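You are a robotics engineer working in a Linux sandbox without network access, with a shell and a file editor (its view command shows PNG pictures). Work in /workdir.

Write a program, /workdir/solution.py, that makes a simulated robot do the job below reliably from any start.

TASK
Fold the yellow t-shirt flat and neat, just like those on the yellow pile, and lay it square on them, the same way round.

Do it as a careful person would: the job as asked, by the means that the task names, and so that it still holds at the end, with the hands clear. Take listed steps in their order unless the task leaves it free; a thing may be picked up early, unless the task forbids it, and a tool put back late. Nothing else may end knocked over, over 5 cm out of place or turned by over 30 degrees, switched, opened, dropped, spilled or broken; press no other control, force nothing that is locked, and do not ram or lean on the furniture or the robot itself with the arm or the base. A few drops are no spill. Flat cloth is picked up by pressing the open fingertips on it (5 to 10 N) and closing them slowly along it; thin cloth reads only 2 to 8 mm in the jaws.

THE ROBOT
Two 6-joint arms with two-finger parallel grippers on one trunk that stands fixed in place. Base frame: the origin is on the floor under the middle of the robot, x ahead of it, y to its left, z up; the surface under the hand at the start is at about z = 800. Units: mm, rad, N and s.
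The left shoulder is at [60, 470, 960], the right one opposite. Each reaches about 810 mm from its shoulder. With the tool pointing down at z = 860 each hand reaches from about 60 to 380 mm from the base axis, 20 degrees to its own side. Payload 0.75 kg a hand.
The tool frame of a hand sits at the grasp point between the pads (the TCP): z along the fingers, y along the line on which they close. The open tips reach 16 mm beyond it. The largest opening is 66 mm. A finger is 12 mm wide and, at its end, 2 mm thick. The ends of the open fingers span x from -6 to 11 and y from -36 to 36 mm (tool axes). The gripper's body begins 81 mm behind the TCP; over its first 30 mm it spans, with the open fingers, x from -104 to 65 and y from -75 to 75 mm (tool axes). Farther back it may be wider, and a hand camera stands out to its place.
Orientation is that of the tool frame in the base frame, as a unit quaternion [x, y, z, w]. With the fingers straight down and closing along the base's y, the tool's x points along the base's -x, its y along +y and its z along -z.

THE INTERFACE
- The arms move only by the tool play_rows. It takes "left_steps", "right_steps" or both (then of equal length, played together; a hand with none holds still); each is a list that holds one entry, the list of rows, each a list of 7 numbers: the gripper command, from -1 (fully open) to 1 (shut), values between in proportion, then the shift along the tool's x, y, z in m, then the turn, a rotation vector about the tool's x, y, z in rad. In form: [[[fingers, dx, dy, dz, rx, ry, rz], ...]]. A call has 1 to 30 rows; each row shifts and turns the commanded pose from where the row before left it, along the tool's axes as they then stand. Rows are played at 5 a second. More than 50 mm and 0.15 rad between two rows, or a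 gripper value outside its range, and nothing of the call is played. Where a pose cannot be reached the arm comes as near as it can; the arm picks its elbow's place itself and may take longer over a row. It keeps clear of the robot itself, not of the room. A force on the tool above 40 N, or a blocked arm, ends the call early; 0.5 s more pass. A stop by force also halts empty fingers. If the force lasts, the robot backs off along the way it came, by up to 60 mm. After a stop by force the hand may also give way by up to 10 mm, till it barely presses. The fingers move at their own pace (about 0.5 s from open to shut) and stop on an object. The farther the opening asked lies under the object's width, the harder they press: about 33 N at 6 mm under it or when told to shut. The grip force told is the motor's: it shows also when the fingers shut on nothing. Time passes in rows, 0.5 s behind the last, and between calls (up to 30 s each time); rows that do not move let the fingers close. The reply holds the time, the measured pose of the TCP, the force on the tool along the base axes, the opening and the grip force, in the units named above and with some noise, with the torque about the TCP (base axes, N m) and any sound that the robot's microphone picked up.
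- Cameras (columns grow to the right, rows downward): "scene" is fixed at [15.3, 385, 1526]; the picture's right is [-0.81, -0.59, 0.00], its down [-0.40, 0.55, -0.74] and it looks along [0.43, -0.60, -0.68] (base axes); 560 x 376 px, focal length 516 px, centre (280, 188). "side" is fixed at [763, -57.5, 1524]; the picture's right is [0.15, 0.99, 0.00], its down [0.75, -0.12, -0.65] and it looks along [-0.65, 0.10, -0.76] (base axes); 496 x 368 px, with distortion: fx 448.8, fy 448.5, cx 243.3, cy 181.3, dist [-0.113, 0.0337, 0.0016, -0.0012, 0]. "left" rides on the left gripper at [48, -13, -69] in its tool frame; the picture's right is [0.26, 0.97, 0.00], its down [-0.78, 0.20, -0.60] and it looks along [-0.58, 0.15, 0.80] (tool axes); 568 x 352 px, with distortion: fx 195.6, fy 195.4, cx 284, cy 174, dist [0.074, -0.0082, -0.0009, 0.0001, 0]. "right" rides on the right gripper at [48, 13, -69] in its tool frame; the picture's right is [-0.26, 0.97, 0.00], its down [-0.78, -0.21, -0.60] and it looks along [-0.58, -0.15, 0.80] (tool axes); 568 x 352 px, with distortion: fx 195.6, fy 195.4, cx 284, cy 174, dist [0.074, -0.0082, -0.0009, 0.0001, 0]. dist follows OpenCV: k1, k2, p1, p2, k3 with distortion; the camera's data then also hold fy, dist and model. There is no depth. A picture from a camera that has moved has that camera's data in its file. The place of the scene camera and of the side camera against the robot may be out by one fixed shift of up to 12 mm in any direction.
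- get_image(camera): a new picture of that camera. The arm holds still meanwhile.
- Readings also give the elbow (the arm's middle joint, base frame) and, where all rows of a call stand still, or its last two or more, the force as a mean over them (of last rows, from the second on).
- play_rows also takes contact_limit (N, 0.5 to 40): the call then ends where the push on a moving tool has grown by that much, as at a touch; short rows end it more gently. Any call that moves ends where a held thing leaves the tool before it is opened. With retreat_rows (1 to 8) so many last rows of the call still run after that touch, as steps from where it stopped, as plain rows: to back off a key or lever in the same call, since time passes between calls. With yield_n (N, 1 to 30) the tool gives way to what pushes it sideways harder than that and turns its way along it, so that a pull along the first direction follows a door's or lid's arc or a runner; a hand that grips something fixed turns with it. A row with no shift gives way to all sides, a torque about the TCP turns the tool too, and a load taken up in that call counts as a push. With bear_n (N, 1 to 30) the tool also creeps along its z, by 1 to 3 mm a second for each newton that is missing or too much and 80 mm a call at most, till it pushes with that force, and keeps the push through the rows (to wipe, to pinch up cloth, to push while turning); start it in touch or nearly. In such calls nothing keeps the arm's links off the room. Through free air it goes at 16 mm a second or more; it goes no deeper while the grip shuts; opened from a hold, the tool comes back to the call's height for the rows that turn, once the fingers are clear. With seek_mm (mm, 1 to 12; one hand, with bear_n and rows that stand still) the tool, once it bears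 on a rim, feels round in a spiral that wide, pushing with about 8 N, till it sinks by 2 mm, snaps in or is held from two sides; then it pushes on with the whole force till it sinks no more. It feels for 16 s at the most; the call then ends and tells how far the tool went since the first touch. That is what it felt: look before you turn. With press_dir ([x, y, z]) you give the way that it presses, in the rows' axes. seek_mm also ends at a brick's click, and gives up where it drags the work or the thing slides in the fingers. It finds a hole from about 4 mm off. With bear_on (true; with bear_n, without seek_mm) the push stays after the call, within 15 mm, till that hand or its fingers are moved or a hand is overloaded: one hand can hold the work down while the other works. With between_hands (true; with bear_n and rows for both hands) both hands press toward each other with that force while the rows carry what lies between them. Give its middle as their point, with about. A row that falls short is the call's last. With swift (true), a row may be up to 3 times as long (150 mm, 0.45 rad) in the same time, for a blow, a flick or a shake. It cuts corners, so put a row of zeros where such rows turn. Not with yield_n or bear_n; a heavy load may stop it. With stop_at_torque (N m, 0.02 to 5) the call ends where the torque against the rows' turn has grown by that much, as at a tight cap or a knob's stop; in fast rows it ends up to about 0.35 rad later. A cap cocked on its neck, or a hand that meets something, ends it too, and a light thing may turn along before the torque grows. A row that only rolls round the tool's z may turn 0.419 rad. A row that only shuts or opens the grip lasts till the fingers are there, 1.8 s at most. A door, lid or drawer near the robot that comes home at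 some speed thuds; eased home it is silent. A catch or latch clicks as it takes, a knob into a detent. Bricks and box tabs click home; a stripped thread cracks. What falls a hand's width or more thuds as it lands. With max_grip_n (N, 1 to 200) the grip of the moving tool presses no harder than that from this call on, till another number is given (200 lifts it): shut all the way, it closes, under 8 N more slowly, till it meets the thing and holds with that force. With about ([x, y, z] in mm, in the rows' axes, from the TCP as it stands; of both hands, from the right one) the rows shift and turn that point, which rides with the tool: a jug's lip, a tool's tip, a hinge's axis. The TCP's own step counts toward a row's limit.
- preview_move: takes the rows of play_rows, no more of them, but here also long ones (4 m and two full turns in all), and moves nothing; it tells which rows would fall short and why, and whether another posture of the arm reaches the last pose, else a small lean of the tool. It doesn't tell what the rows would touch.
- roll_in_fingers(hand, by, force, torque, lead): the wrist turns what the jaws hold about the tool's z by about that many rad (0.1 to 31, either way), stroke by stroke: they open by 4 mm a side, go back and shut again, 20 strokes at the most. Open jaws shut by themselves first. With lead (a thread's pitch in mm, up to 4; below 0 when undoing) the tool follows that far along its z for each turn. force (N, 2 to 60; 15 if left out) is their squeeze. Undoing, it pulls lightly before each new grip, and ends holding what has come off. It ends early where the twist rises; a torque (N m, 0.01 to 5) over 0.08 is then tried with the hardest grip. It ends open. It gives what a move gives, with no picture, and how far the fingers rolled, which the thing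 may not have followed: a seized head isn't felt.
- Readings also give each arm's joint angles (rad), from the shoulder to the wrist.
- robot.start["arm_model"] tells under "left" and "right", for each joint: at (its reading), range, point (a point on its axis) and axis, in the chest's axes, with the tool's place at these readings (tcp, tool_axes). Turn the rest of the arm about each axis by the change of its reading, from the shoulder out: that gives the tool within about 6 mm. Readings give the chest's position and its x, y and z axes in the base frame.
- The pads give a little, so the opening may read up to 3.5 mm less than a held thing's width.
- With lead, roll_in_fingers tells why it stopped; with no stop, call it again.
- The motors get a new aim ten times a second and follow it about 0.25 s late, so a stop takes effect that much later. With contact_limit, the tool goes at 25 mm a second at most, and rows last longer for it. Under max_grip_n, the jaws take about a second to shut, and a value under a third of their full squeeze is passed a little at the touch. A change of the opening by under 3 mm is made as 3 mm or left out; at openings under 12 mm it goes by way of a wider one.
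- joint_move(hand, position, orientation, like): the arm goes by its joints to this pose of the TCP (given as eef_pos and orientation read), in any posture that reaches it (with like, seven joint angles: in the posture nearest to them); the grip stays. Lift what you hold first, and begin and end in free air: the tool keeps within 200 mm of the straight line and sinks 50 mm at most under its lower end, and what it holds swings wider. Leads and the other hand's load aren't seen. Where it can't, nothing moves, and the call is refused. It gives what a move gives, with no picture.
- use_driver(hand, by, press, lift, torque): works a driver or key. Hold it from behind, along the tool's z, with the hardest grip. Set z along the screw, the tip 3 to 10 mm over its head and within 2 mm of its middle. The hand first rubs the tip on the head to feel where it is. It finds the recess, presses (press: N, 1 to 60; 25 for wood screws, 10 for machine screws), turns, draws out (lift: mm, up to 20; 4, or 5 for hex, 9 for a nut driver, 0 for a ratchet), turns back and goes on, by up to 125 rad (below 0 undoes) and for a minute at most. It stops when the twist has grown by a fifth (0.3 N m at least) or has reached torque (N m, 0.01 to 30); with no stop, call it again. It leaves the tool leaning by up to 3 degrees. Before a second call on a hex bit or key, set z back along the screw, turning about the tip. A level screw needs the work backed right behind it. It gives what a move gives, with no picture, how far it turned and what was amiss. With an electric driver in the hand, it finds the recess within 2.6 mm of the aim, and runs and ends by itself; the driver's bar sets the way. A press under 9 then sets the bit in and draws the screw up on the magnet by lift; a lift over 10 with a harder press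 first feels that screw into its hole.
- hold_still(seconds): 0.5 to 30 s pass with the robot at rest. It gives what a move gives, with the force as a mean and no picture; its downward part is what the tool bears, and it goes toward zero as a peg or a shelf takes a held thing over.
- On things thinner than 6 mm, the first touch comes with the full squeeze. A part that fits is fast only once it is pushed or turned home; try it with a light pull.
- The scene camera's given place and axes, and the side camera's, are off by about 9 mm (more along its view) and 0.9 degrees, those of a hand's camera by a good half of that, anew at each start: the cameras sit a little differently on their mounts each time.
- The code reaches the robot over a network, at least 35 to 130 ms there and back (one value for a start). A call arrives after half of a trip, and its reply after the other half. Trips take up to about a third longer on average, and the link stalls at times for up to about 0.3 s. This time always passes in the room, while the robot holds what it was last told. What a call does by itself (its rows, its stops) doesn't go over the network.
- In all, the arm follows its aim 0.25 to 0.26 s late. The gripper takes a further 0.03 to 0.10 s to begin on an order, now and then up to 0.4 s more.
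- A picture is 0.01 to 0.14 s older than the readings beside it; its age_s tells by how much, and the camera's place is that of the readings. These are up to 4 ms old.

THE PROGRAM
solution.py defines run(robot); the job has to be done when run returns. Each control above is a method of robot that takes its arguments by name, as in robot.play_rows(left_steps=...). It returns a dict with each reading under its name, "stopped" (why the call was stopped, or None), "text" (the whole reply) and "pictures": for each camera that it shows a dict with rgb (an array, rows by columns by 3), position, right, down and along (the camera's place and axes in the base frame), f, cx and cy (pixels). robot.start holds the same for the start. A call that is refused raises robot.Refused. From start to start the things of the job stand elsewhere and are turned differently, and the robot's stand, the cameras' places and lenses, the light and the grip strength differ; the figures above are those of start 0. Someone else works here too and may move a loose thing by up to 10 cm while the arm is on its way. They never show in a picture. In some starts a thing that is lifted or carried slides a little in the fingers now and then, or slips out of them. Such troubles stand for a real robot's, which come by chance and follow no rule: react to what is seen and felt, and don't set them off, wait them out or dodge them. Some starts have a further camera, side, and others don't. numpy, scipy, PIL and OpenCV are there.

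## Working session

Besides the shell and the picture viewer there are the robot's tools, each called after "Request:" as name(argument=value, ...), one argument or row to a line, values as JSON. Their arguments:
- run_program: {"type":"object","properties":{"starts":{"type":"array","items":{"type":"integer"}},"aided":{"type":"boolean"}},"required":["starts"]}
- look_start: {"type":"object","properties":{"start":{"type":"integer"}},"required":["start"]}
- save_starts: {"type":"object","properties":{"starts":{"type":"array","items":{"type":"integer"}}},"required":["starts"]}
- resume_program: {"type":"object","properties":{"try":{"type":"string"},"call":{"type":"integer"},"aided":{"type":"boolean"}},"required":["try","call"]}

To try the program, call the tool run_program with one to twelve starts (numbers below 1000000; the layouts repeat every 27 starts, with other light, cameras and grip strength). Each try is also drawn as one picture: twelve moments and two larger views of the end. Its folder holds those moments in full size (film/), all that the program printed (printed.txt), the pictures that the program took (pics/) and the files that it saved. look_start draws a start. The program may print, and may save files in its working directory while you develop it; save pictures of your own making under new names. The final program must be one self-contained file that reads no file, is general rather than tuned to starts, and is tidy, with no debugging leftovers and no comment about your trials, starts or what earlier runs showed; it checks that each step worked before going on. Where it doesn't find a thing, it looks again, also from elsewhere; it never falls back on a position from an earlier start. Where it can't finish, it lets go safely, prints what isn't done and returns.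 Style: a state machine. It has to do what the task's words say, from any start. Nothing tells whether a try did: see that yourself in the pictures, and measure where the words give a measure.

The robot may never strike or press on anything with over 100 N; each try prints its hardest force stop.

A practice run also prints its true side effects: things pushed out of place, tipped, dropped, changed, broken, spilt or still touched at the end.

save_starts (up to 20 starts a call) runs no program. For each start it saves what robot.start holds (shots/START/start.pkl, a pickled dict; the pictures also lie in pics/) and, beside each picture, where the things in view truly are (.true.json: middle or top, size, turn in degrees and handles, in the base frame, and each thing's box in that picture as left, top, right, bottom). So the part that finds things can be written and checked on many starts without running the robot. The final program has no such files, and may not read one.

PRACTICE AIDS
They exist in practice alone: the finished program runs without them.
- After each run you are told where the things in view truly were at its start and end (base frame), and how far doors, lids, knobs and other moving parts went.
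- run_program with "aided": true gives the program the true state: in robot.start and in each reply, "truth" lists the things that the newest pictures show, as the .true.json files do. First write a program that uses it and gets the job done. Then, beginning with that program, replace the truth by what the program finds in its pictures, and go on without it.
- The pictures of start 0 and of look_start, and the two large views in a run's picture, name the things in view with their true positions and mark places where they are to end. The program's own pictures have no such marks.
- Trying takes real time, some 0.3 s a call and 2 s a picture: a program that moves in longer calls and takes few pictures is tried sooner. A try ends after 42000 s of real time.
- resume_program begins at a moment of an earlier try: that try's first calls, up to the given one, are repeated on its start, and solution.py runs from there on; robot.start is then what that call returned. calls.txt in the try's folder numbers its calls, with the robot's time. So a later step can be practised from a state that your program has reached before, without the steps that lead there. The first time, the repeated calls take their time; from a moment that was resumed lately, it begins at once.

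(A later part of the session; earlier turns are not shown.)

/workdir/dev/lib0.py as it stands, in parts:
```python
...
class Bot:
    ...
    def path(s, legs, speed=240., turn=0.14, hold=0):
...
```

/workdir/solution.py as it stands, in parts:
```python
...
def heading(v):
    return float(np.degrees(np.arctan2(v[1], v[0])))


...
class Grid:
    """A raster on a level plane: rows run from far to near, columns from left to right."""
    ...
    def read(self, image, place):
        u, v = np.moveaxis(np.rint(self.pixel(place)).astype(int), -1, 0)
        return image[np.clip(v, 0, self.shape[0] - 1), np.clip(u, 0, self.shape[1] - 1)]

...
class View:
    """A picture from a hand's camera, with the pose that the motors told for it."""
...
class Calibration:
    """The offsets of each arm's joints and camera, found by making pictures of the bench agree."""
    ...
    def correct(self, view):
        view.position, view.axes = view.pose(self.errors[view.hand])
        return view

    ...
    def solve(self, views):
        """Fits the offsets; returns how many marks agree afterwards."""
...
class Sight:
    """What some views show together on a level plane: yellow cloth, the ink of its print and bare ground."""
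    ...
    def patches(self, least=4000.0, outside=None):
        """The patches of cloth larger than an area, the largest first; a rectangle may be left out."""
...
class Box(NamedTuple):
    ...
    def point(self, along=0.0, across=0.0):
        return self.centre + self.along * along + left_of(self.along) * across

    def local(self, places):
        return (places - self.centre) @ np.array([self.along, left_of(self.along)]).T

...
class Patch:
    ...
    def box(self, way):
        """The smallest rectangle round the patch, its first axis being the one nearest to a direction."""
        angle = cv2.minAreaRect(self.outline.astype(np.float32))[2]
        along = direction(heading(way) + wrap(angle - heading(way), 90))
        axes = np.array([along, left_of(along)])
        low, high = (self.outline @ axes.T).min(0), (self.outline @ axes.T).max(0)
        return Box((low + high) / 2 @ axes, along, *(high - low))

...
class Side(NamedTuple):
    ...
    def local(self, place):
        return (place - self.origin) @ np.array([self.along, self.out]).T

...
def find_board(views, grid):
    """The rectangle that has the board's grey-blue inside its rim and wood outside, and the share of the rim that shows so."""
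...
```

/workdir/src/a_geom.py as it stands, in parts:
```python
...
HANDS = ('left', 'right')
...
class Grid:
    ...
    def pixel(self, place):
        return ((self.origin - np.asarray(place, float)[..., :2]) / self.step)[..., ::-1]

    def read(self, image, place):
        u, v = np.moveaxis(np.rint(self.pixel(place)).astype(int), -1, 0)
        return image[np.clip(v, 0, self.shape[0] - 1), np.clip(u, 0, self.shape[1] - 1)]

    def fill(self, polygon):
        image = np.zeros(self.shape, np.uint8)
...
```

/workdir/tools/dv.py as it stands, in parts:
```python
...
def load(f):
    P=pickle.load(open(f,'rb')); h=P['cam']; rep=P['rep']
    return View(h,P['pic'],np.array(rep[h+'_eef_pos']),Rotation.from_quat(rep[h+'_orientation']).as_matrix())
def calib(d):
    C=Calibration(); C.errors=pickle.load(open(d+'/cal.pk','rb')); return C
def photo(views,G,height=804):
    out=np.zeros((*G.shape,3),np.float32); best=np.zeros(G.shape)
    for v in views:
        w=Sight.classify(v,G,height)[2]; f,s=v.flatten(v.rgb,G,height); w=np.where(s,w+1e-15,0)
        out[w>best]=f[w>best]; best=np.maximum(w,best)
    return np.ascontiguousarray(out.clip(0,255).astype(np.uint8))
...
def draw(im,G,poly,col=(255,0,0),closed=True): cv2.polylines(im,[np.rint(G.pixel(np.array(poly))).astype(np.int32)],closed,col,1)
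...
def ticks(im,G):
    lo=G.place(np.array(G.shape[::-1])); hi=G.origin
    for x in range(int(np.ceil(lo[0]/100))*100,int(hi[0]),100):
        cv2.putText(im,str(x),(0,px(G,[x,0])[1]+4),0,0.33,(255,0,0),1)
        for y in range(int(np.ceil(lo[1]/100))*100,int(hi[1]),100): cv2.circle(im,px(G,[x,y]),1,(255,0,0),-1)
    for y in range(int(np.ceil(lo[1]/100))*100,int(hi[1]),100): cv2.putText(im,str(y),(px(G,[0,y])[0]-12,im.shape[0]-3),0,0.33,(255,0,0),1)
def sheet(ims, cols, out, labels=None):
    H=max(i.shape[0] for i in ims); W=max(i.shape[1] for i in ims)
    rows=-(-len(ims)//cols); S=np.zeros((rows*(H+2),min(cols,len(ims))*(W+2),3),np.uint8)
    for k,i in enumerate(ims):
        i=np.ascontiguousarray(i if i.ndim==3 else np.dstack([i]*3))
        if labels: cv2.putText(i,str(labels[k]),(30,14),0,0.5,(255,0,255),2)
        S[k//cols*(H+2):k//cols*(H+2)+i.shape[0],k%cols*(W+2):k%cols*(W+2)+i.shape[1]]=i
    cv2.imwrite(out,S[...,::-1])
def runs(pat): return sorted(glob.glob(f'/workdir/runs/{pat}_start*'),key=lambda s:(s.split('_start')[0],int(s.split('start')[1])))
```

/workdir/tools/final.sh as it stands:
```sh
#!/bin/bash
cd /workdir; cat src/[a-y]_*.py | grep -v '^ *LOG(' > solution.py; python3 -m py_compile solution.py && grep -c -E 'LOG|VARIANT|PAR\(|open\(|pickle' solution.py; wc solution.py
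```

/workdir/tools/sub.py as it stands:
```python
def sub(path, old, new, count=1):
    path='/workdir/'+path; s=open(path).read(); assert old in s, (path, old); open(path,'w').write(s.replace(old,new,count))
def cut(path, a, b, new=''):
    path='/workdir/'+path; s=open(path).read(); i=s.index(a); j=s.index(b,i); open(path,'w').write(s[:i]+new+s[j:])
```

```bash
cd /workdir; tools/final.sh; ls -la --time-style=full-iso runs | tail -22
```

```text
0
 1707 10227 84978 solution.py
drwxr-xr-x   4 agent agent  4096 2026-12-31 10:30:11.882393070 +0000 037_start152
drwxr-xr-x   4 agent agent  4096 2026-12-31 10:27:03.694401522 +0000 037_start157
drwxr-xr-x   4 agent agent  4096 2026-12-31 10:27:30.602400313 +0000 037_start158
drwxr-xr-x   4 agent agent  4096 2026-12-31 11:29:04.334234432 +0000 037_start161
drwxr-xr-x   4 agent agent  4096 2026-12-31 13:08:38.617966133 +0000 038_start165
drwxr-xr-x   4 agent agent  4096 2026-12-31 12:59:08.857991721 +0000 038_start172
drwxr-xr-x   4 agent agent  4096 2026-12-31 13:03:14.549980687 +0000 038_start177
drwxr-xr-x   4 agent agent  4096 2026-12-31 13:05:19.805975062 +0000 038_start178
drwxr-xr-x   4 agent agent  4096 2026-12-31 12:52:04.122010795 +0000 038_start179
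drwxr-xr-x   4 agent agent  4096 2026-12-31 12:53:58.854005643 +0000 038_start184
drwxr-xr-x   4 agent agent  4096 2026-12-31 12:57:33.249996014 +0000 038_start185
drwxr-xr-x   4 agent agent  4096 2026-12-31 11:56:13.778161255 +0000 038_start202
drwxr-xr-x   4 agent agent  4096 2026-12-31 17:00:48.617340553 +0000 040_start216
drwxr-xr-x   4 agent agent  4096 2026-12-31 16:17:27.821457352 +0000 040_start217
drwxr-xr-x   4 agent agent  4096 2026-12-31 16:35:00.705410068 +0000 040_start219
drwxr-xr-x   4 agent agent  4096 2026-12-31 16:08:04.061482669 +0000 040_start220
drwxr-xr-x   4 agent agent  4096 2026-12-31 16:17:08.117458236 +0000 040_start223
drwxr-xr-x   4 agent agent  4096 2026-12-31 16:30:00.033423571 +0000 040_start226
drwxr-xr-x   4 agent agent  4096 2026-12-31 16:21:43.221445882 +0000 040_start229
drwxr-xr-x   4 agent agent  4096 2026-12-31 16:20:26.937449308 +0000 040_start234
drwxr-xr-x   4 agent agent  4096 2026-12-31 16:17:56.517456063 +0000 040_start238
drwxr-xr-x   4 agent agent  4096 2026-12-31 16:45:29.181381844 +0000 040_start241
```

```bash
cd /workdir; cat > tools/lint.py <<'EOF'
import ast,sys,re
src=open('solution.py').read(); t=ast.parse(src)
names=re.findall(r'[A-Za-z_][A-Za-z_0-9]*',src)
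from collections import Counter
c=Counter(names)
for n in ast.walk(t):
    if isinstance(n,(ast.FunctionDef,ast.ClassDef)) and c[n.name]<2: print('unused def',n.name)
for n in t.body:
    if isinstance(n,ast.Assign):
        for m in ast.walk(n.targets[0]):
            if isinstance(m,ast.Name) and c[m.id]<2: print('unused const',m.id)
for f in ast.walk(t):
    if isinstance(f,ast.FunctionDef):
        st=Counter(); ld=Counter()
        for m in ast.walk(f):
            if isinstance(m,ast.Name): (st if isinstance(m.ctx,ast.Store) else ld)[m.id]+=1
        for k in st:
            if not ld[k] and k!='_': print('unused var',f.name,k)
        for a in f.args.args:
            if a.arg not in('self','cls') and not ld[a.arg]: print('unused arg',f.name,a.arg)
print('max line',max(map(len,src.split('\n'))))
EOF
python3 tools/lint.py; cat dev/hooks.py; cat tools/dv.py; ls runs/040 runs/040/* | head -60
```

```text
unused def read
max line 144


# ================================================================ DEV ONLY
import pickle, time, os, traceback
np.set_printoptions(precision=1, suppress=True, linewidth=220)
DEV = dict(state='', n=0, t0=time.time(), calls=0)
def LOG(*a):
    with open('log.txt', 'a') as f: print(*a, file=f)
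_play, _view = Arms.play_rows, Arms.view
def play_rows(self, queue, pressing):
    t = self.reading['time_s']; DEV['calls'] += 1; err = None
    stop = None
    try: stop = _play(self, queue, pressing)
    except Trouble as e: err = e
    o = f"  #{DEV['calls']} rows={len(queue)} t={self.reading['time_s']} dt={self.reading['time_s']-t:.1f} wall={time.time()-DEV['t0']:.0f}"
    for h in HANDS:
        if queue[0][h] != queue[-1][h] or queue[-1][h].grip < 1:
            a = self.actual(h); g = queue[-1][h]
            o += f"\n      {h[0]} {np.array(g[:6]).round().astype(int).tolist()} err={np.subtract(a[:3], g[:3])} F={self.force(h)} open={a.grip}"
    extra = [l for l in self.reading['text'].split('\n') if not l.startswith(('time_s', 'left', 'right', 'chest', 'stops so far'))]
    LOG(o, extra or '', err or '', stop or '')
    if err: raise err
    if DEV.get('peek') and any(queue[-1][h].grip < 1 and queue[0][h] != queue[-1][h] for h in HANDS) and max(queue[-1][h].z for h in HANDS if queue[-1][h].grip < 1) > 800:
        peek(self, 'side' if 'side' in self.robot.start['pictures'] or DEV.get('side') else 'scene')
        for c in DEV.get('also', {}).get(DEV['state'], []): peek(self, c)
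    return stop
def view(self, hand):
    v = _view(self, hand); DEV['n'] += 1; DEV['calls'] += 1
    pickle.dump({'pic': v.picture, 'cam': hand, 'rep': {k: x for k, x in self.reading.items() if k != 'pictures'}}, open(f"v{DEV['n']:03d}_{DEV['state']}_{hand}.pkl", 'wb'))
    for t in self.reading.get('truth', []):
        if 'board' in t['name']: DEV['board'] = t
        if 'folded' in t['name']: DEV['top' if t['centre'][2] > 830 else 'low'] = t
    return v
Arms.play_rows, Arms.view = play_rows, view
def peek(arms, cam):
    r = arms.robot.get_image(camera=cam); p = r['pictures'][cam]; DEV['calls'] += 1
    arms.reading.update({k: v for k, v in r.items() if k != 'truth'})
    for t in r.get('truth', []):
        if t['name'] == 'yellow t-shirt': LOG('      peek truth', np.array(t['own_corners'], int).tolist(), 'neck', t['neck'], 'top', t['top_z'])
    cv2.imwrite(f"k{DEV['calls']:03d}_{DEV['state']}_{cam}.png", p['rgb'][..., ::-1])
def save(job, state):
    d = {k: ('NT', type(v).__name__, tuple(v)) if hasattr(v, '_fields') else v for k, v in vars(job).items() if k not in ('arms', 'grasps') and isinstance(v, (int, float, str, tuple, list, dict, np.ndarray))}
    if job.shirt is not None: d['shirt'] = ('PATCH', job.shirt.outline)
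    d['has_side'] = 'side' in job.arms.robot.start['pictures'] or DEV.get('side', False)
    pickle.dump(dict(job=d, errors=job.arms.calibration.errors, aim=job.arms.aim, goal={h: tuple(p) for h, p in job.arms.goal.items()}, sense=job.arms.sense, state=state, calls=DEV['calls'], n=DEV['n'],
                     key=[job.arms.reading[k] for k in ('time_s', 'left_eef_pos', 'right_eef_pos')]), open(f"s{DEV['calls']:03d}_{state}.pk", 'wb'))
    pickle.dump(job.arms.calibration.errors, open('cal.pk', 'wb'))
def restore(job):
    import glob
    r = job.arms.reading; best = None
    if r['time_s'] < 1: return None
    for f in sorted(glob.glob('/workdir/runs/*/s[0-9]*.pk')):
        D = pickle.load(open(f, 'rb')); k = D['key']
        e = abs(k[0]-r['time_s'])*.3+np.abs(np.subtract(k[1], r['left_eef_pos'])).sum()+np.abs(np.subtract(k[2], r['right_eef_pos'])).sum()
        if best is None or e < best[0]: best = e, f, D
    e, f, D = best; LOG('restored', f, e); print('restored', f, round(e, 1))
    for k, v in D['job'].items():
        if isinstance(v, tuple) and isinstance(v[0], str) and v[0] == 'NT': v = globals()[v[1]](*v[2])
        elif isinstance(v, tuple) and isinstance(v[0], str) and v[0] == 'PATCH':
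            S = Sight([], Grid(150, 950, -850, 460, 2.0)); S.seen[:] = True; v = Patch(S, v[1])
        setattr(job, k, v)
    DEV['side'] = D['job'].get('has_side')
    job.arms.calibration.errors = D['errors']; job.arms.aim = D['aim']; job.arms.goal = {h: Pose(*p) for h, p in D['goal'].items()}
    job.arms.sense = D.get('sense', job.arms.sense)
    DEV['calls'], DEV['n'] = D['calls'], D['n']
    return D['state']
def note(job, state):
    DEV['state'] = state
    try: save(job, state)
    except Exception as e: LOG('save failed', e)
    LOG('==', state, 'call', DEV['calls'], 't', job.arms.reading['time_s'])
    for t in job.arms.reading.get('truth', []):
        if t['name'] == 'yellow t-shirt': LOG('   truth', np.array(t['own_corners'], int).tolist(), 'neck', t['neck'], 'top', t['top_z'], 'corners', np.array(t['corners'], int).tolist())
    if 'board' in DEV: LOG('   board truth', DEV['board']['centre'], DEV['board']['yaw'] + 90, 'top', DEV.get('top', {}).get('centre'), DEV.get('top', {}).get('yaw'), 'seen', job.board and (job.board.centre, round(heading(job.board.along))))
def VARIANT(*options):
    try: return options[int(os.getcwd().split('start')[1].split('_')[0]) % len(options)]
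    except Exception: return options[0]
def PAR(name, default):
    if 'par' not in DEV:
        import glob, json, shutil
        DEV['par'] = {}
        for f in sorted(glob.glob('/workdir/dev/queue/*.json')):
            if 'runs' not in os.getcwd(): break
            try: os.rename(f, 'par.json')
            except OSError: continue
            DEV['par'] = json.load(open('par.json')); print('PAR', DEV['par']); LOG('PAR', DEV['par']); break
    return DEV['par'].get(name, default)
def LOOK(arms):
    for h in HANDS: arms.view(h)
_step = Job.step
def step(self, state):
    note(self, state)
    new = _step(self, state)
    if new in ('recover', 'give_up'): LOG('TROUBLE in', state)
    print(round(self.arms.reading['time_s']), state, end=' | ')
    return new
Job.step = step
import pickle,glob,sys,time,os,json
for _f in sorted(glob.glob('/workdir/src/[a-y]_*.py')): exec(open(_f).read())
cv2.setNumThreads(1)
np.set_printoptions(precision=1,suppress=True,linewidth=200)
def load(f):
    P=pickle.load(open(f,'rb')); h=P['cam']; rep=P['rep']
    return View(h,P['pic'],np.array(rep[h+'_eef_pos']),Rotation.from_quat(rep[h+'_orientation']).as_matrix())
def calib(d):
    C=Calibration(); C.errors=pickle.load(open(d+'/cal.pk','rb')); return C
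def photo(views,G,height=804):
    out=np.zeros((*G.shape,3),np.float32); best=np.zeros(G.shape)
    for v in views:
        w=Sight.classify(v,G,height)[2]; f,s=v.flatten(v.rgb,G,height); w=np.where(s,w+1e-15,0)
        out[w>best]=f[w>best]; best=np.maximum(w,best)
    return np.ascontiguousarray(out.clip(0,255).astype(np.uint8))
def px(G,p): return tuple(int(round(a)) for a in G.pixel(p))
def draw(im,G,poly,col=(255,0,0),closed=True): cv2.polylines(im,[np.rint(G.pixel(np.array(poly))).astype(np.int32)],closed,col,1)
def dot(im,G,p,t='',col=(0,0,255)):
    cv2.circle(im,px(G,p),2,col,-1); cv2.putText(im,t,px(G,p),0,0.4,col,1)
def ticks(im,G):
    lo=G.place(np.array(G.shape[::-1])); hi=G.origin
    for x in range(int(np.ceil(lo[0]/100))*100,int(hi[0]),100):
        cv2.putText(im,str(x),(0,px(G,[x,0])[1]+4),0,0.33,(255,0,0),1)
        for y in range(int(np.ceil(lo[1]/100))*100,int(hi[1]),100): cv2.circle(im,px(G,[x,y]),1,(255,0,0),-1)
    for y in range(int(np.ceil(lo[1]/100))*100,int(hi[1]),100): cv2.putText(im,str(y),(px(G,[0,y])[0]-12,im.shape[0]-3),0,0.33,(255,0,0),1)
def sheet(ims, cols, out, labels=None):
    H=max(i.shape[0] for i in ims); W=max(i.shape[1] for i in ims)
    rows=-(-len(ims)//cols); S=np.zeros((rows*(H+2),min(cols,len(ims))*(W+2),3),np.uint8)
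    for k,i in enumerate(ims):
        i=np.ascontiguousarray(i if i.ndim==3 else np.dstack([i]*3))
        if labels: cv2.putText(i,str(labels[k]),(30,14),0,0.5,(255,0,255),2)
        S[k//cols*(H+2):k//cols*(H+2)+i.shape[0],k%cols*(W+2):k%cols*(W+2)+i.shape[1]]=i
    cv2.imwrite(out,S[...,::-1])
def runs(pat): return sorted(glob.glob(f'/workdir/runs/{pat}_start*'),key=lambda s:(s.split('_start')[0],int(s.split('start')[1])))ls: cannot access 'runs/040': No such file or directory
ls: cannot access 'runs/040/*': No such file or directory
```

```bash
cd /workdir; python3 - <<'EOF'
exec(open('tools/sub.py').read())
sub('src/a_geom.py','''    def read(self, image, place):
        u, v = np.moveaxis(np.rint(self.pixel(place)).astype(int), -1, 0)
        return image[np.clip(v, 0, self.shape[0] - 1), np.clip(u, 0, self.shape[1] - 1)]

''','')
EOF
grep -n '\.read(' tools/*.py src/*.py | grep -v 'open(' ; d=runs/040_start217; ls $d | head -20; ls $d/pics | head -12; ls $d/pics | wc -l; cat $d/pics/$(ls $d/pics | grep json | grep -v true| grep left | head -1); head -c 1500 $d/calls.txt; ls $d/film; cat tools/fz2.py; cat tools/seq.py
```

```text
cal.pk
calls.txt
film
film.png
k127_stack_side.png
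k129_stack_side.png
k133_stack_side.png
k135_stack_side.png
k137_stack_side.png
k139_stack_side.png
log.txt
pics
printed.txt
s000_calibrate.pk
s018_pick_up.pk
s027_trail.pk
s028_take_tail.pk
s035_spread.pk
s039_assess.pk
s042_cross.pk
000_left.json
000_left.png
000_right.json
000_right.png
000_scene.json
000_scene.png
000_side.json
000_side.png
002_left.json
002_left.png
003_right.json
003_right.png
116
{"position": [241.9, 190.9, 1185.1], "right": [-0.2543, 0.9671, 0.0065], "down": [0.7787, 0.2007, 0.5943], "along": [0.5735, 0.1562, -0.8042], "f": 195.6, "cx": 284.0, "cy": 174.0, "fy": 195.4, "dist": [0.074, -0.0082, -0.0009, 0.0001, 0], "model": "radial", "age_s": 0.028}1 1.4 s play_rows
2 1.5 s get_image
3 1.5 s get_image
4 3.7 s play_rows
5 3.7 s get_image
6 3.8 s get_image
7 5.8 s play_rows
8 5.9 s get_image
9 5.9 s get_image
10 8.7 s play_rows
11 8.8 s get_image
12 8.8 s get_image
13 10.8 s play_rows
14 10.9 s get_image
15 10.9 s get_image
16 12.7 s play_rows
17 12.8 s get_image
18 12.8 s get_image
19 21.8 s play_rows
20 21.8 s get_image
21 24.0 s play_rows
22 24.1 s get_image
23 27.2 s play_rows
24 27.3 s get_image
25 29.8 s play_rows
26 30.9 s play_rows
27 32.9 s play_rows
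28 36.1 s play_rows
29 39.5 s play_rows
30 39.6 s get_image
31 41.8 s play_rows
32 41.8 s get_image
33 44.0 s play_rows
34 45.2 s play_rows
35 47.1 s play_rows
36 49.6 s play_rows
37 50.8 s play_rows
38 51.9 s play_rows
39 56.7 s play_rows
40 58.7 s play_rows
41 58.7 s get_image
42 58.8 s get_image
43 61.5 s play_rows
44 62.7 s play_rows
45 64.7 s play_rows
46 67.1 s play_rows
47 68.2 s play_rows
48 69.4 s play_rows
49 70.6 s play_rows
50 71.8 s play_rows
51 76.5 s play_rows
52 78.5 s play_rows
53 78.5 s get_image
54 78.6 s get_image
55 81.8 s play_rows
56 83.0 s play_rows
57 85.0 s play_rows
58 87.7 s play_rows
59 90.1 s play_rows
60 92.5 s play_rows
61 94.0 s play_rows
62 95.6 s play_rows
63 98.0 s play_rows
64 98.1 s get_image
65 98.1 s get_image
66 101.1 s play_rows
67 102.3 s play_rows
68 104.3 s play_rows
69 106.7 s play_rows
70 109.2 s play_rows
71 111.6 s play_rows
72 114.0 s play_rows
73 115.6 s play_rows
74 118.0 s play_rows
75 118.0 s get_image
76 118.1 s 00_0s.png
01_22s.png
02_40s.png
03_51s.png
04_68s.png
05_88s.png
06_107s.png
07_128s.png
08_154s.png
09_175s.png
10_211s.png
11_240s.png
"""fz2.py RUNS: final stack, the inspect view from the left, rectified, with the pile's true outline"""
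exec(open('/workdir/tools/st.py').read().split("if __name__")[0])
ims=[];lab=[]
for R in sys.argv[1].split(','):
  for d in runs(R):
    F=last_views(d,'inspect')
    if not F: continue
    C=calib(d); V=[C.correct(load(f)) for f in F]
    T=[t for f in F for t in pickle.load(open(f,'rb'))['rep'].get('truth',[]) if 'folded' in t['name'] and t['centre'][2]>830]
    c=np.array(T[-1]['centre'][:2]) if T else np.array([400,-180.]); G=Grid(c[0]-160,c[0]+160,c[1]-150,c[1]+165,0.72)
    for v in V[-2:]:
        im=photo([v],G,865); ticks(im,G); marks(im,G,F[-1])
        if T:
            B=Box(c,direction(T[-1]['yaw']+90),244,215); P=np.array([B.point(a*122,b*107.5) for a,b in((1,1),(1,-1),(-1,-1),(-1,1))])
            cv2.polylines(im,[np.rint(G.pixel(P)).astype(np.int32)],True,(255,0,0),1)
        ims.append(im); lab.append(d.split('/')[-1].replace('start',''))
sheet(ims,4,'/workdir/view/a.png',lab)
"""seq.py RUN starts|all states [res] [box]: ortho photos of each group of views made in these states"""
exec(open('/workdir/tools/st.py').read().split("if __name__")[0])
def groups(d,states):
    out=[]; last=None
    for f in sorted(glob.glob(d+'/v*.pkl')):
        st=os.path.basename(f)[5:].rsplit('_',1)[0]; t=pickle.load(open(f,'rb'))['rep']['time_s']
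        if last is None or st!=last[0] or t-last[1]>5: out.append((st,[]))
        out[-1][1].append(f); last=st,t
    return [g for g in out if g[0] in states]
if __name__=='__main__':
    res=float(sys.argv[4]) if len(sys.argv)>4 else 2.; box=eval(sys.argv[5]) if len(sys.argv)>5 else (240,760,-380,320); G=Grid(*box,res); ims=[]; lab=[]
    for d in runs(sys.argv[1]):
        if sys.argv[2]!='all' and d.split('start')[1].split('_')[0] not in sys.argv[2].split(','): continue
        C=calib(d)
        for st,F in groups(d,sys.argv[3].split(',')):
            V=[C.correct(load(f)) for f in F]; im=photo(V,G); ticks(im,G)
            for p in Sight(V,G).patches()[:1]: draw(im,G,p.outline)
            marks(im,G,F[-1]); ims.append(im); lab.append(d.split('/')[-1].replace('start','')+' '+st)
    sheet(ims,int(1800/G.shape[1]),'/workdir/view/a.png',lab)
```

```bash
cd /workdir; export OMP_NUM_THREADS=1; python3 - <<'EOF'
exec(open('tools/dv.py').read())
import glob
for s in (0,5,300,301,302,310):
    try: S=pickle.load(open(f'shots/{s}/start.pkl','rb'))
    except Exception as e: print(s,e); continue
    for h in HANDS:
        p=S['pictures'][h]; R=Rotation.from_quat(S[h+'_orientation']).as_matrix()
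        print(s,h,R.T@(np.array(p['position'])-S[h+'_eef_pos']),np.round(R.T@np.column_stack([p[k] for k in('right','down','along')]),3).ravel().tolist(),p['f'])
EOF
cat tools/st.py; cat runs/040_start217/printed.txt
```

```text
0 left [ 48.1 -13.3 -69.5] [0.255, -0.776, -0.577, 0.967, 0.205, 0.152, -0.0, -0.596, 0.803] 195.6
0 right [ 48.3  12.1 -68.8] [-0.256, -0.775, -0.578, 0.967, -0.206, -0.152, -0.001, -0.597, 0.802] 195.6
5 left [ 49.7 -12.3 -68.3] [0.255, -0.774, -0.579, 0.967, 0.204, 0.153, -0.001, -0.599, 0.8] 195.6
5 right [ 47.6  13.3 -68.7] [-0.257, -0.775, -0.578, 0.966, -0.206, -0.154, 0.0, -0.598, 0.802] 195.6
300 left [ 47.2 -12.1 -69.7] [0.256, -0.776, -0.577, 0.967, 0.206, 0.152, 0.001, -0.597, 0.802] 195.6
300 right [ 47.1  12.7 -68.7] [-0.257, -0.777, -0.575, 0.966, -0.207, -0.152, -0.001, -0.595, 0.804] 195.6
301 left [ 47.2 -12.2 -69.6] [0.257, -0.775, -0.577, 0.966, 0.206, 0.154, -0.001, -0.597, 0.802] 195.6
301 right [ 47.1  13.3 -68.8] [-0.255, -0.776, -0.576, 0.967, -0.204, -0.154, 0.002, -0.597, 0.803] 195.6
302 left [ 47.8 -13.6 -69.6] [0.257, -0.775, -0.577, 0.966, 0.206, 0.153, 0.0, -0.597, 0.802] 195.6
302 right [ 48.2  12.5 -68.9] [-0.256, -0.776, -0.577, 0.967, -0.204, -0.154, 0.001, -0.597, 0.802] 195.6
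310 left [ 44.3 -11.2 -65.6] [0.257, -0.776, -0.576, 0.966, 0.208, 0.151, 0.002, -0.596, 0.803] 195.6
310 right [ 47.5  13.  -69.1] [-0.254, -0.777, -0.576, 0.967, -0.203, -0.153, 0.002, -0.596, 0.803] 195.6
"""st.py RUN state[,state] [res]: ortho photo of the last survey views made in these states"""
exec(open('/workdir/tools/dv.py').read())
def last_views(d,state,n=None):
    F=sorted(glob.glob(f'{d}/v*_{state}_*.pkl')); out=[]
    for f in F[::-1]:
        if out and abs(pickle.load(open(f,'rb'))['rep']['time_s']-pickle.load(open(out[-1],'rb'))['rep']['time_s'])>5: break
        out.append(f)
    return out[::-1]
def marks(im,G,f):
    for t in pickle.load(open(f,'rb'))['rep'].get('truth',[]):
        if t['name']=='yellow t-shirt':
            for p,n in zip(t['own_corners']+[t['neck']],['Hb','Ha','A','B','N']): dot(im,G,p,n)
if __name__=='__main__':
    res=float(sys.argv[3]) if len(sys.argv)>3 else 2.; G=Grid(220,820,-400,380,res); ims=[]; lab=[]
    for state in sys.argv[2].split(','):
        for d in runs(sys.argv[1]):
            F=last_views(d,state)
            if not F: continue
            C=calib(d); V=[C.correct(load(f)) for f in F]; im=photo(V,G); ticks(im,G)
            for p in Sight(V,G).patches()[:1]: draw(im,G,p.outline)
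            marks(im,G,F[-1]); ims.append(im); lab.append(d.split('/')[-1].replace('start','')+' '+state)
    sheet(ims,int(1600/G.shape[1]),'/workdir/view/a.png',lab)
13 calibrate | 33 pick_up | 36 trail | 47 take_tail | 57 spread | 59 assess | 65 cross | 76 spread | 78 assess | 96 lay_flat | 98 assess | 116 lay_flat | 120 assess | 132 fold_near | 137 check_strip | 152 fold_half | 157 check_pack | 190 fetch_pile | 217 stack | 226 inspect | The shirt lies folded on the pile.
240 put_back | 
```

```bash
cd /workdir; export OMP_NUM_THREADS=1; cat > tools/tv.py <<'EOF'
"""tv.py RUN starts|all states [res] [box]: ortho photos from pics/ of a run without dev hooks; states 'fz' = final stack"""
exec(open('/workdir/tools/dv.py').read())
import re
MOUNT={'left':(np.array([48,-13,-69.]),np.array([0.256,-0.776,-0.577,0.967,0.205,0.152,0,-0.597,0.802]).reshape(3,3)),
       'right':(np.array([48,13,-69.]),np.array([-0.256,-0.776,-0.577,0.967,-0.205,-0.152,0,-0.597,0.802]).reshape(3,3))}
def loadp(f):
    h=f.rsplit('_',1)[1][:-4]; p=json.load(open(f[:-4]+'.json')); p['rgb']=cv2.imread(f)[...,::-1]
    A=np.column_stack([p[k] for k in('right','down','along')]); R=Rotation.from_matrix(A@MOUNT[h][1].T).as_matrix()
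    return View(h,p,np.array(p['position'])-R@MOUNT[h][0],R)
def pics(d):
    T={int(l.split()[0]):float(l.split()[1]) for l in open(d+'/calls.txt') if l[0].isdigit()}
    S=[(float(a),b) for a,b in re.findall(r'^(\d+) s: (\w+)',open(d+'/printed.txt').read(),re.M)]
    out=[]
    for f in sorted(glob.glob(d+'/pics/*.png'),key=lambda f:int(os.path.basename(f).split('_')[0])):
        n=int(os.path.basename(f).split('_')[0]); h=f.rsplit('_',1)[1][:-4]
        if n==0 or h not in HANDS: continue
        k=max([i for i,s in enumerate(S) if s[0]+0.8<T[n]] or [0]); out.append((f,T[n],k,S[k][1] if S else 'x'))
    return out
def cal(d):
    if not os.path.exists(d+'/cal.pk'):
        C=Calibration(); n=C.solve([loadp(p[0]) for p in pics(d)[:12]]); pickle.dump(C.errors,open(d+'/cal.pk','wb'))
    return calib(d)
def groups(d):
    out=[]; last=None
    for f,t,k,st in pics(d):
        if last is None or k!=last[0] or t-last[1]>5: out.append((st,t,[]))
        out[-1][2].append(f); last=k,t
    return out
def rect(B): return np.array([B.point(a*B.length/2,b*B.width/2) for a,b in((1,1),(1,-1),(-1,-1),(-1,1))])
if __name__=='__main__':
    res=float(sys.argv[4]) if len(sys.argv)>4 else 2.; box=eval(sys.argv[5]) if len(sys.argv)>5 else (240,760,-380,320); G=Grid(*box,res); ims=[]; lab=[]
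    for d in runs(sys.argv[1]):
        name=d.split('start')[1]
        if sys.argv[2]!='all' and name not in sys.argv[2].split(','): continue
        C=cal(d); Gs=groups(d)
        if sys.argv[3]=='fz':
            I=[i for i,g in enumerate(Gs) if g[0]=='inspect']
            if not I: continue
            P=[g for g in Gs[:I[-1]] if g[0]=='fetch_pile'][-1][2][-3:]; VP=[C.correct(loadp(f)) for f in P]; V=[C.correct(loadp(f)) for f in Gs[I[-1]][2][-3:]]
            G0=Grid(130,850,-520,130,2.); b=find_board(VP,G0)[0]
            pile=min(Sight(VP,G0,844).patches(),key=lambda p:np.linalg.norm(p.centre-b.centre)).box(b.along)
            st=min(Sight(V,G0,860).patches(),key=lambda p:np.linalg.norm(p.centre-b.centre)); L=pile.local(st.outline)
            print(name,'pile',pile.centre,round(heading(pile.along)),round(pile.length),round(pile.width),'| stack beyond a 244x215 pile: far/near/left/right',np.array([L[:,0].max()-122,-L[:,0].min()-122,L[:,1].max()-107.5,-L[:,1].min()-107.5]).round())
            c=pile.centre; G=Grid(c[0]-165,c[0]+165,c[1]-160,c[1]+160,res if len(sys.argv)>4 else 0.75)
            for v in V[-2:]:
                im=photo([v],G,865); draw(im,G,rect(Box(c,pile.along,244,215))); ims.append(im); lab.append(name)
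            continue
        for st,t,F in Gs:
            if st not in sys.argv[3].split(','): continue
            V=[C.correct(loadp(f)) for f in F]; im=photo(V,G); ticks(im,G)
            for p in Sight(V,G).patches()[:1]: draw(im,G,p.outline)
            ims.append(im); lab.append(f'{name} {st} {t:.0f}')
    sheet(ims,int(1800/G.shape[1]),'/workdir/view/a.png',lab)
EOF
python3 - <<'EOF'
import sys; sys.argv=['x']; __name__='y'
exec(open('/workdir/tools/tv.py').read())
d='/workdir/runs/040_start217'
P=pics(d); print(len(P)); C=Calibration(); print(C.solve([loadp(p[0]) for p in P[:12]])); print(C.errors); print(calib(d).errors)
EOF
tools/final.sh; python3 tools/lint.py; cp solution.py /tmp/final_v1.py; cp -r src /tmp/src_v1
```

```text
0
 1703 10206 84780 solution.py
max line 144
Traceback (most recent call last):
  File "<stdin>", line 4, in <module>
  File "<string>", line 17, in pics
KeyError: 170
```

```bash
cd /workdir; d=runs/040_start217; tail -12 $d/calls.txt; ls $d/pics | grep png | tail -12; ls $d/pics | grep png | tr '\n' ' '; grep get_image $d/calls.txt | cut -d' ' -f1 | tr '\n' ' '
```

```text
141 220.7 s play_rows
142 220.7 s get_image
143 222.9 s play_rows
144 223.2 s get_image
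145 226.4 s play_rows
146 226.4 s get_image
147 228.8 s play_rows
148 228.8 s get_image
149 233.5 s play_rows
150 238.1 s play_rows
151 240.3 s play_rows
152 240.3 s get_image
148_right.png
154_side.png
156_side.png
160_side.png
162_side.png
165_side.png
167_side.png
170_right.png
173_right.png
175_right.png
177_right.png
182_right.png
000_left.png 000_right.png 000_scene.png 000_side.png 002_left.png 003_right.png 005_left.png 006_right.png 009_left.png 010_right.png 012_left.png 013_right.png 016_left.png 017_right.png 019_left.png 020_right.png 023_right.png 025_right.png 028_right.png 036_left.png 038_left.png 050_left.png 051_right.png 065_left.png 066_right.png 079_left.png 080_right.png 093_left.png 094_right.png 097_left.png 098_right.png 107_left.png 108_right.png 111_left.png 112_right.png 119_left.png 120_right.png 125_left.png 126_right.png 128_left.png 129_right.png 131_right.png 136_right.png 141_right.png 143_right.png 146_right.png 148_right.png 154_side.png 156_side.png 160_side.png 162_side.png 165_side.png 167_side.png 170_right.png 173_right.png 175_right.png 177_right.png 182_right.png 2 3 5 6 8 9 11 12 14 15 17 18 20 22 24 30 32 41 42 53 54 64 65 75 76 78 79 87 88 90 91 97 98 102 103 105 106 108 112 116 118 120 122 127 129 133 135 137 139 142 144 146 148 152 
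```

```bash
cd /workdir; export OMP_NUM_THREADS=1; python3 - <<'EOF'
exec(open('tools/sub.py').read())
sub('tools/tv.py',"T={int(l.split()[0]):float(l.split()[1]) for l in open(d+'/calls.txt') if l[0].isdigit()}","T=[float(l.split()[1]) for l in open(d+'/calls.txt') if 'get_image' in l]")
sub('tools/tv.py',"""    for f in sorted(glob.glob(d+'/pics/*.png'),key=lambda f:int(os.path.basename(f).split('_')[0])):
        n=int(os.path.basename(f).split('_')[0]); h=f.rsplit('_',1)[1][:-4]
        if n==0 or h not in HANDS: continue
""","""    F=sorted((f for f in glob.glob(d+'/pics/*.png') if '/000_' not in f),key=lambda f:int(os.path.basename(f).split('_')[0]))
    if len(F)!=len(T): print(d,len(F),'pictures',len(T),'calls')
    for n,f in enumerate(F[:len(T)]):
        h=f.rsplit('_',1)[1][:-4]
        if h not in HANDS: continue
""")
EOF
python3 - <<'EOF'
import sys; sys.argv=['x']; __name__='y'
exec(open('/workdir/tools/tv.py').read())
d='/workdir/runs/040_start217'
P=pics(d); print(len(P)); C=Calibration(); print(C.solve([loadp(p[0]) for p in P[:12]])); print(C.errors); print(calib(d).errors)
EOF
```

```text
48
1766
{'left': array([-1. ,  0.3,  0. ,  3.8, -2. ,  3.9, -0.1,  0.2,  0.1, -5.2, -0.2,  7.3]), 'right': array([ 0.1,  0.1, -0.2,  0.8, -2.8,  0.4,  0. , -0.1,  0.1, -0.8, -5.2, -2.8])}
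{'left': array([-1. ,  0.3,  0. ,  3.8, -1.9,  3.9, -0.1,  0.2,  0.1, -5.2, -0.2,  7.4]), 'right': array([ 0.1,  0.1, -0.2,  0.8, -2.8,  0.4,  0. , -0.1,  0.1, -0.8, -5.2, -2.8])}
```

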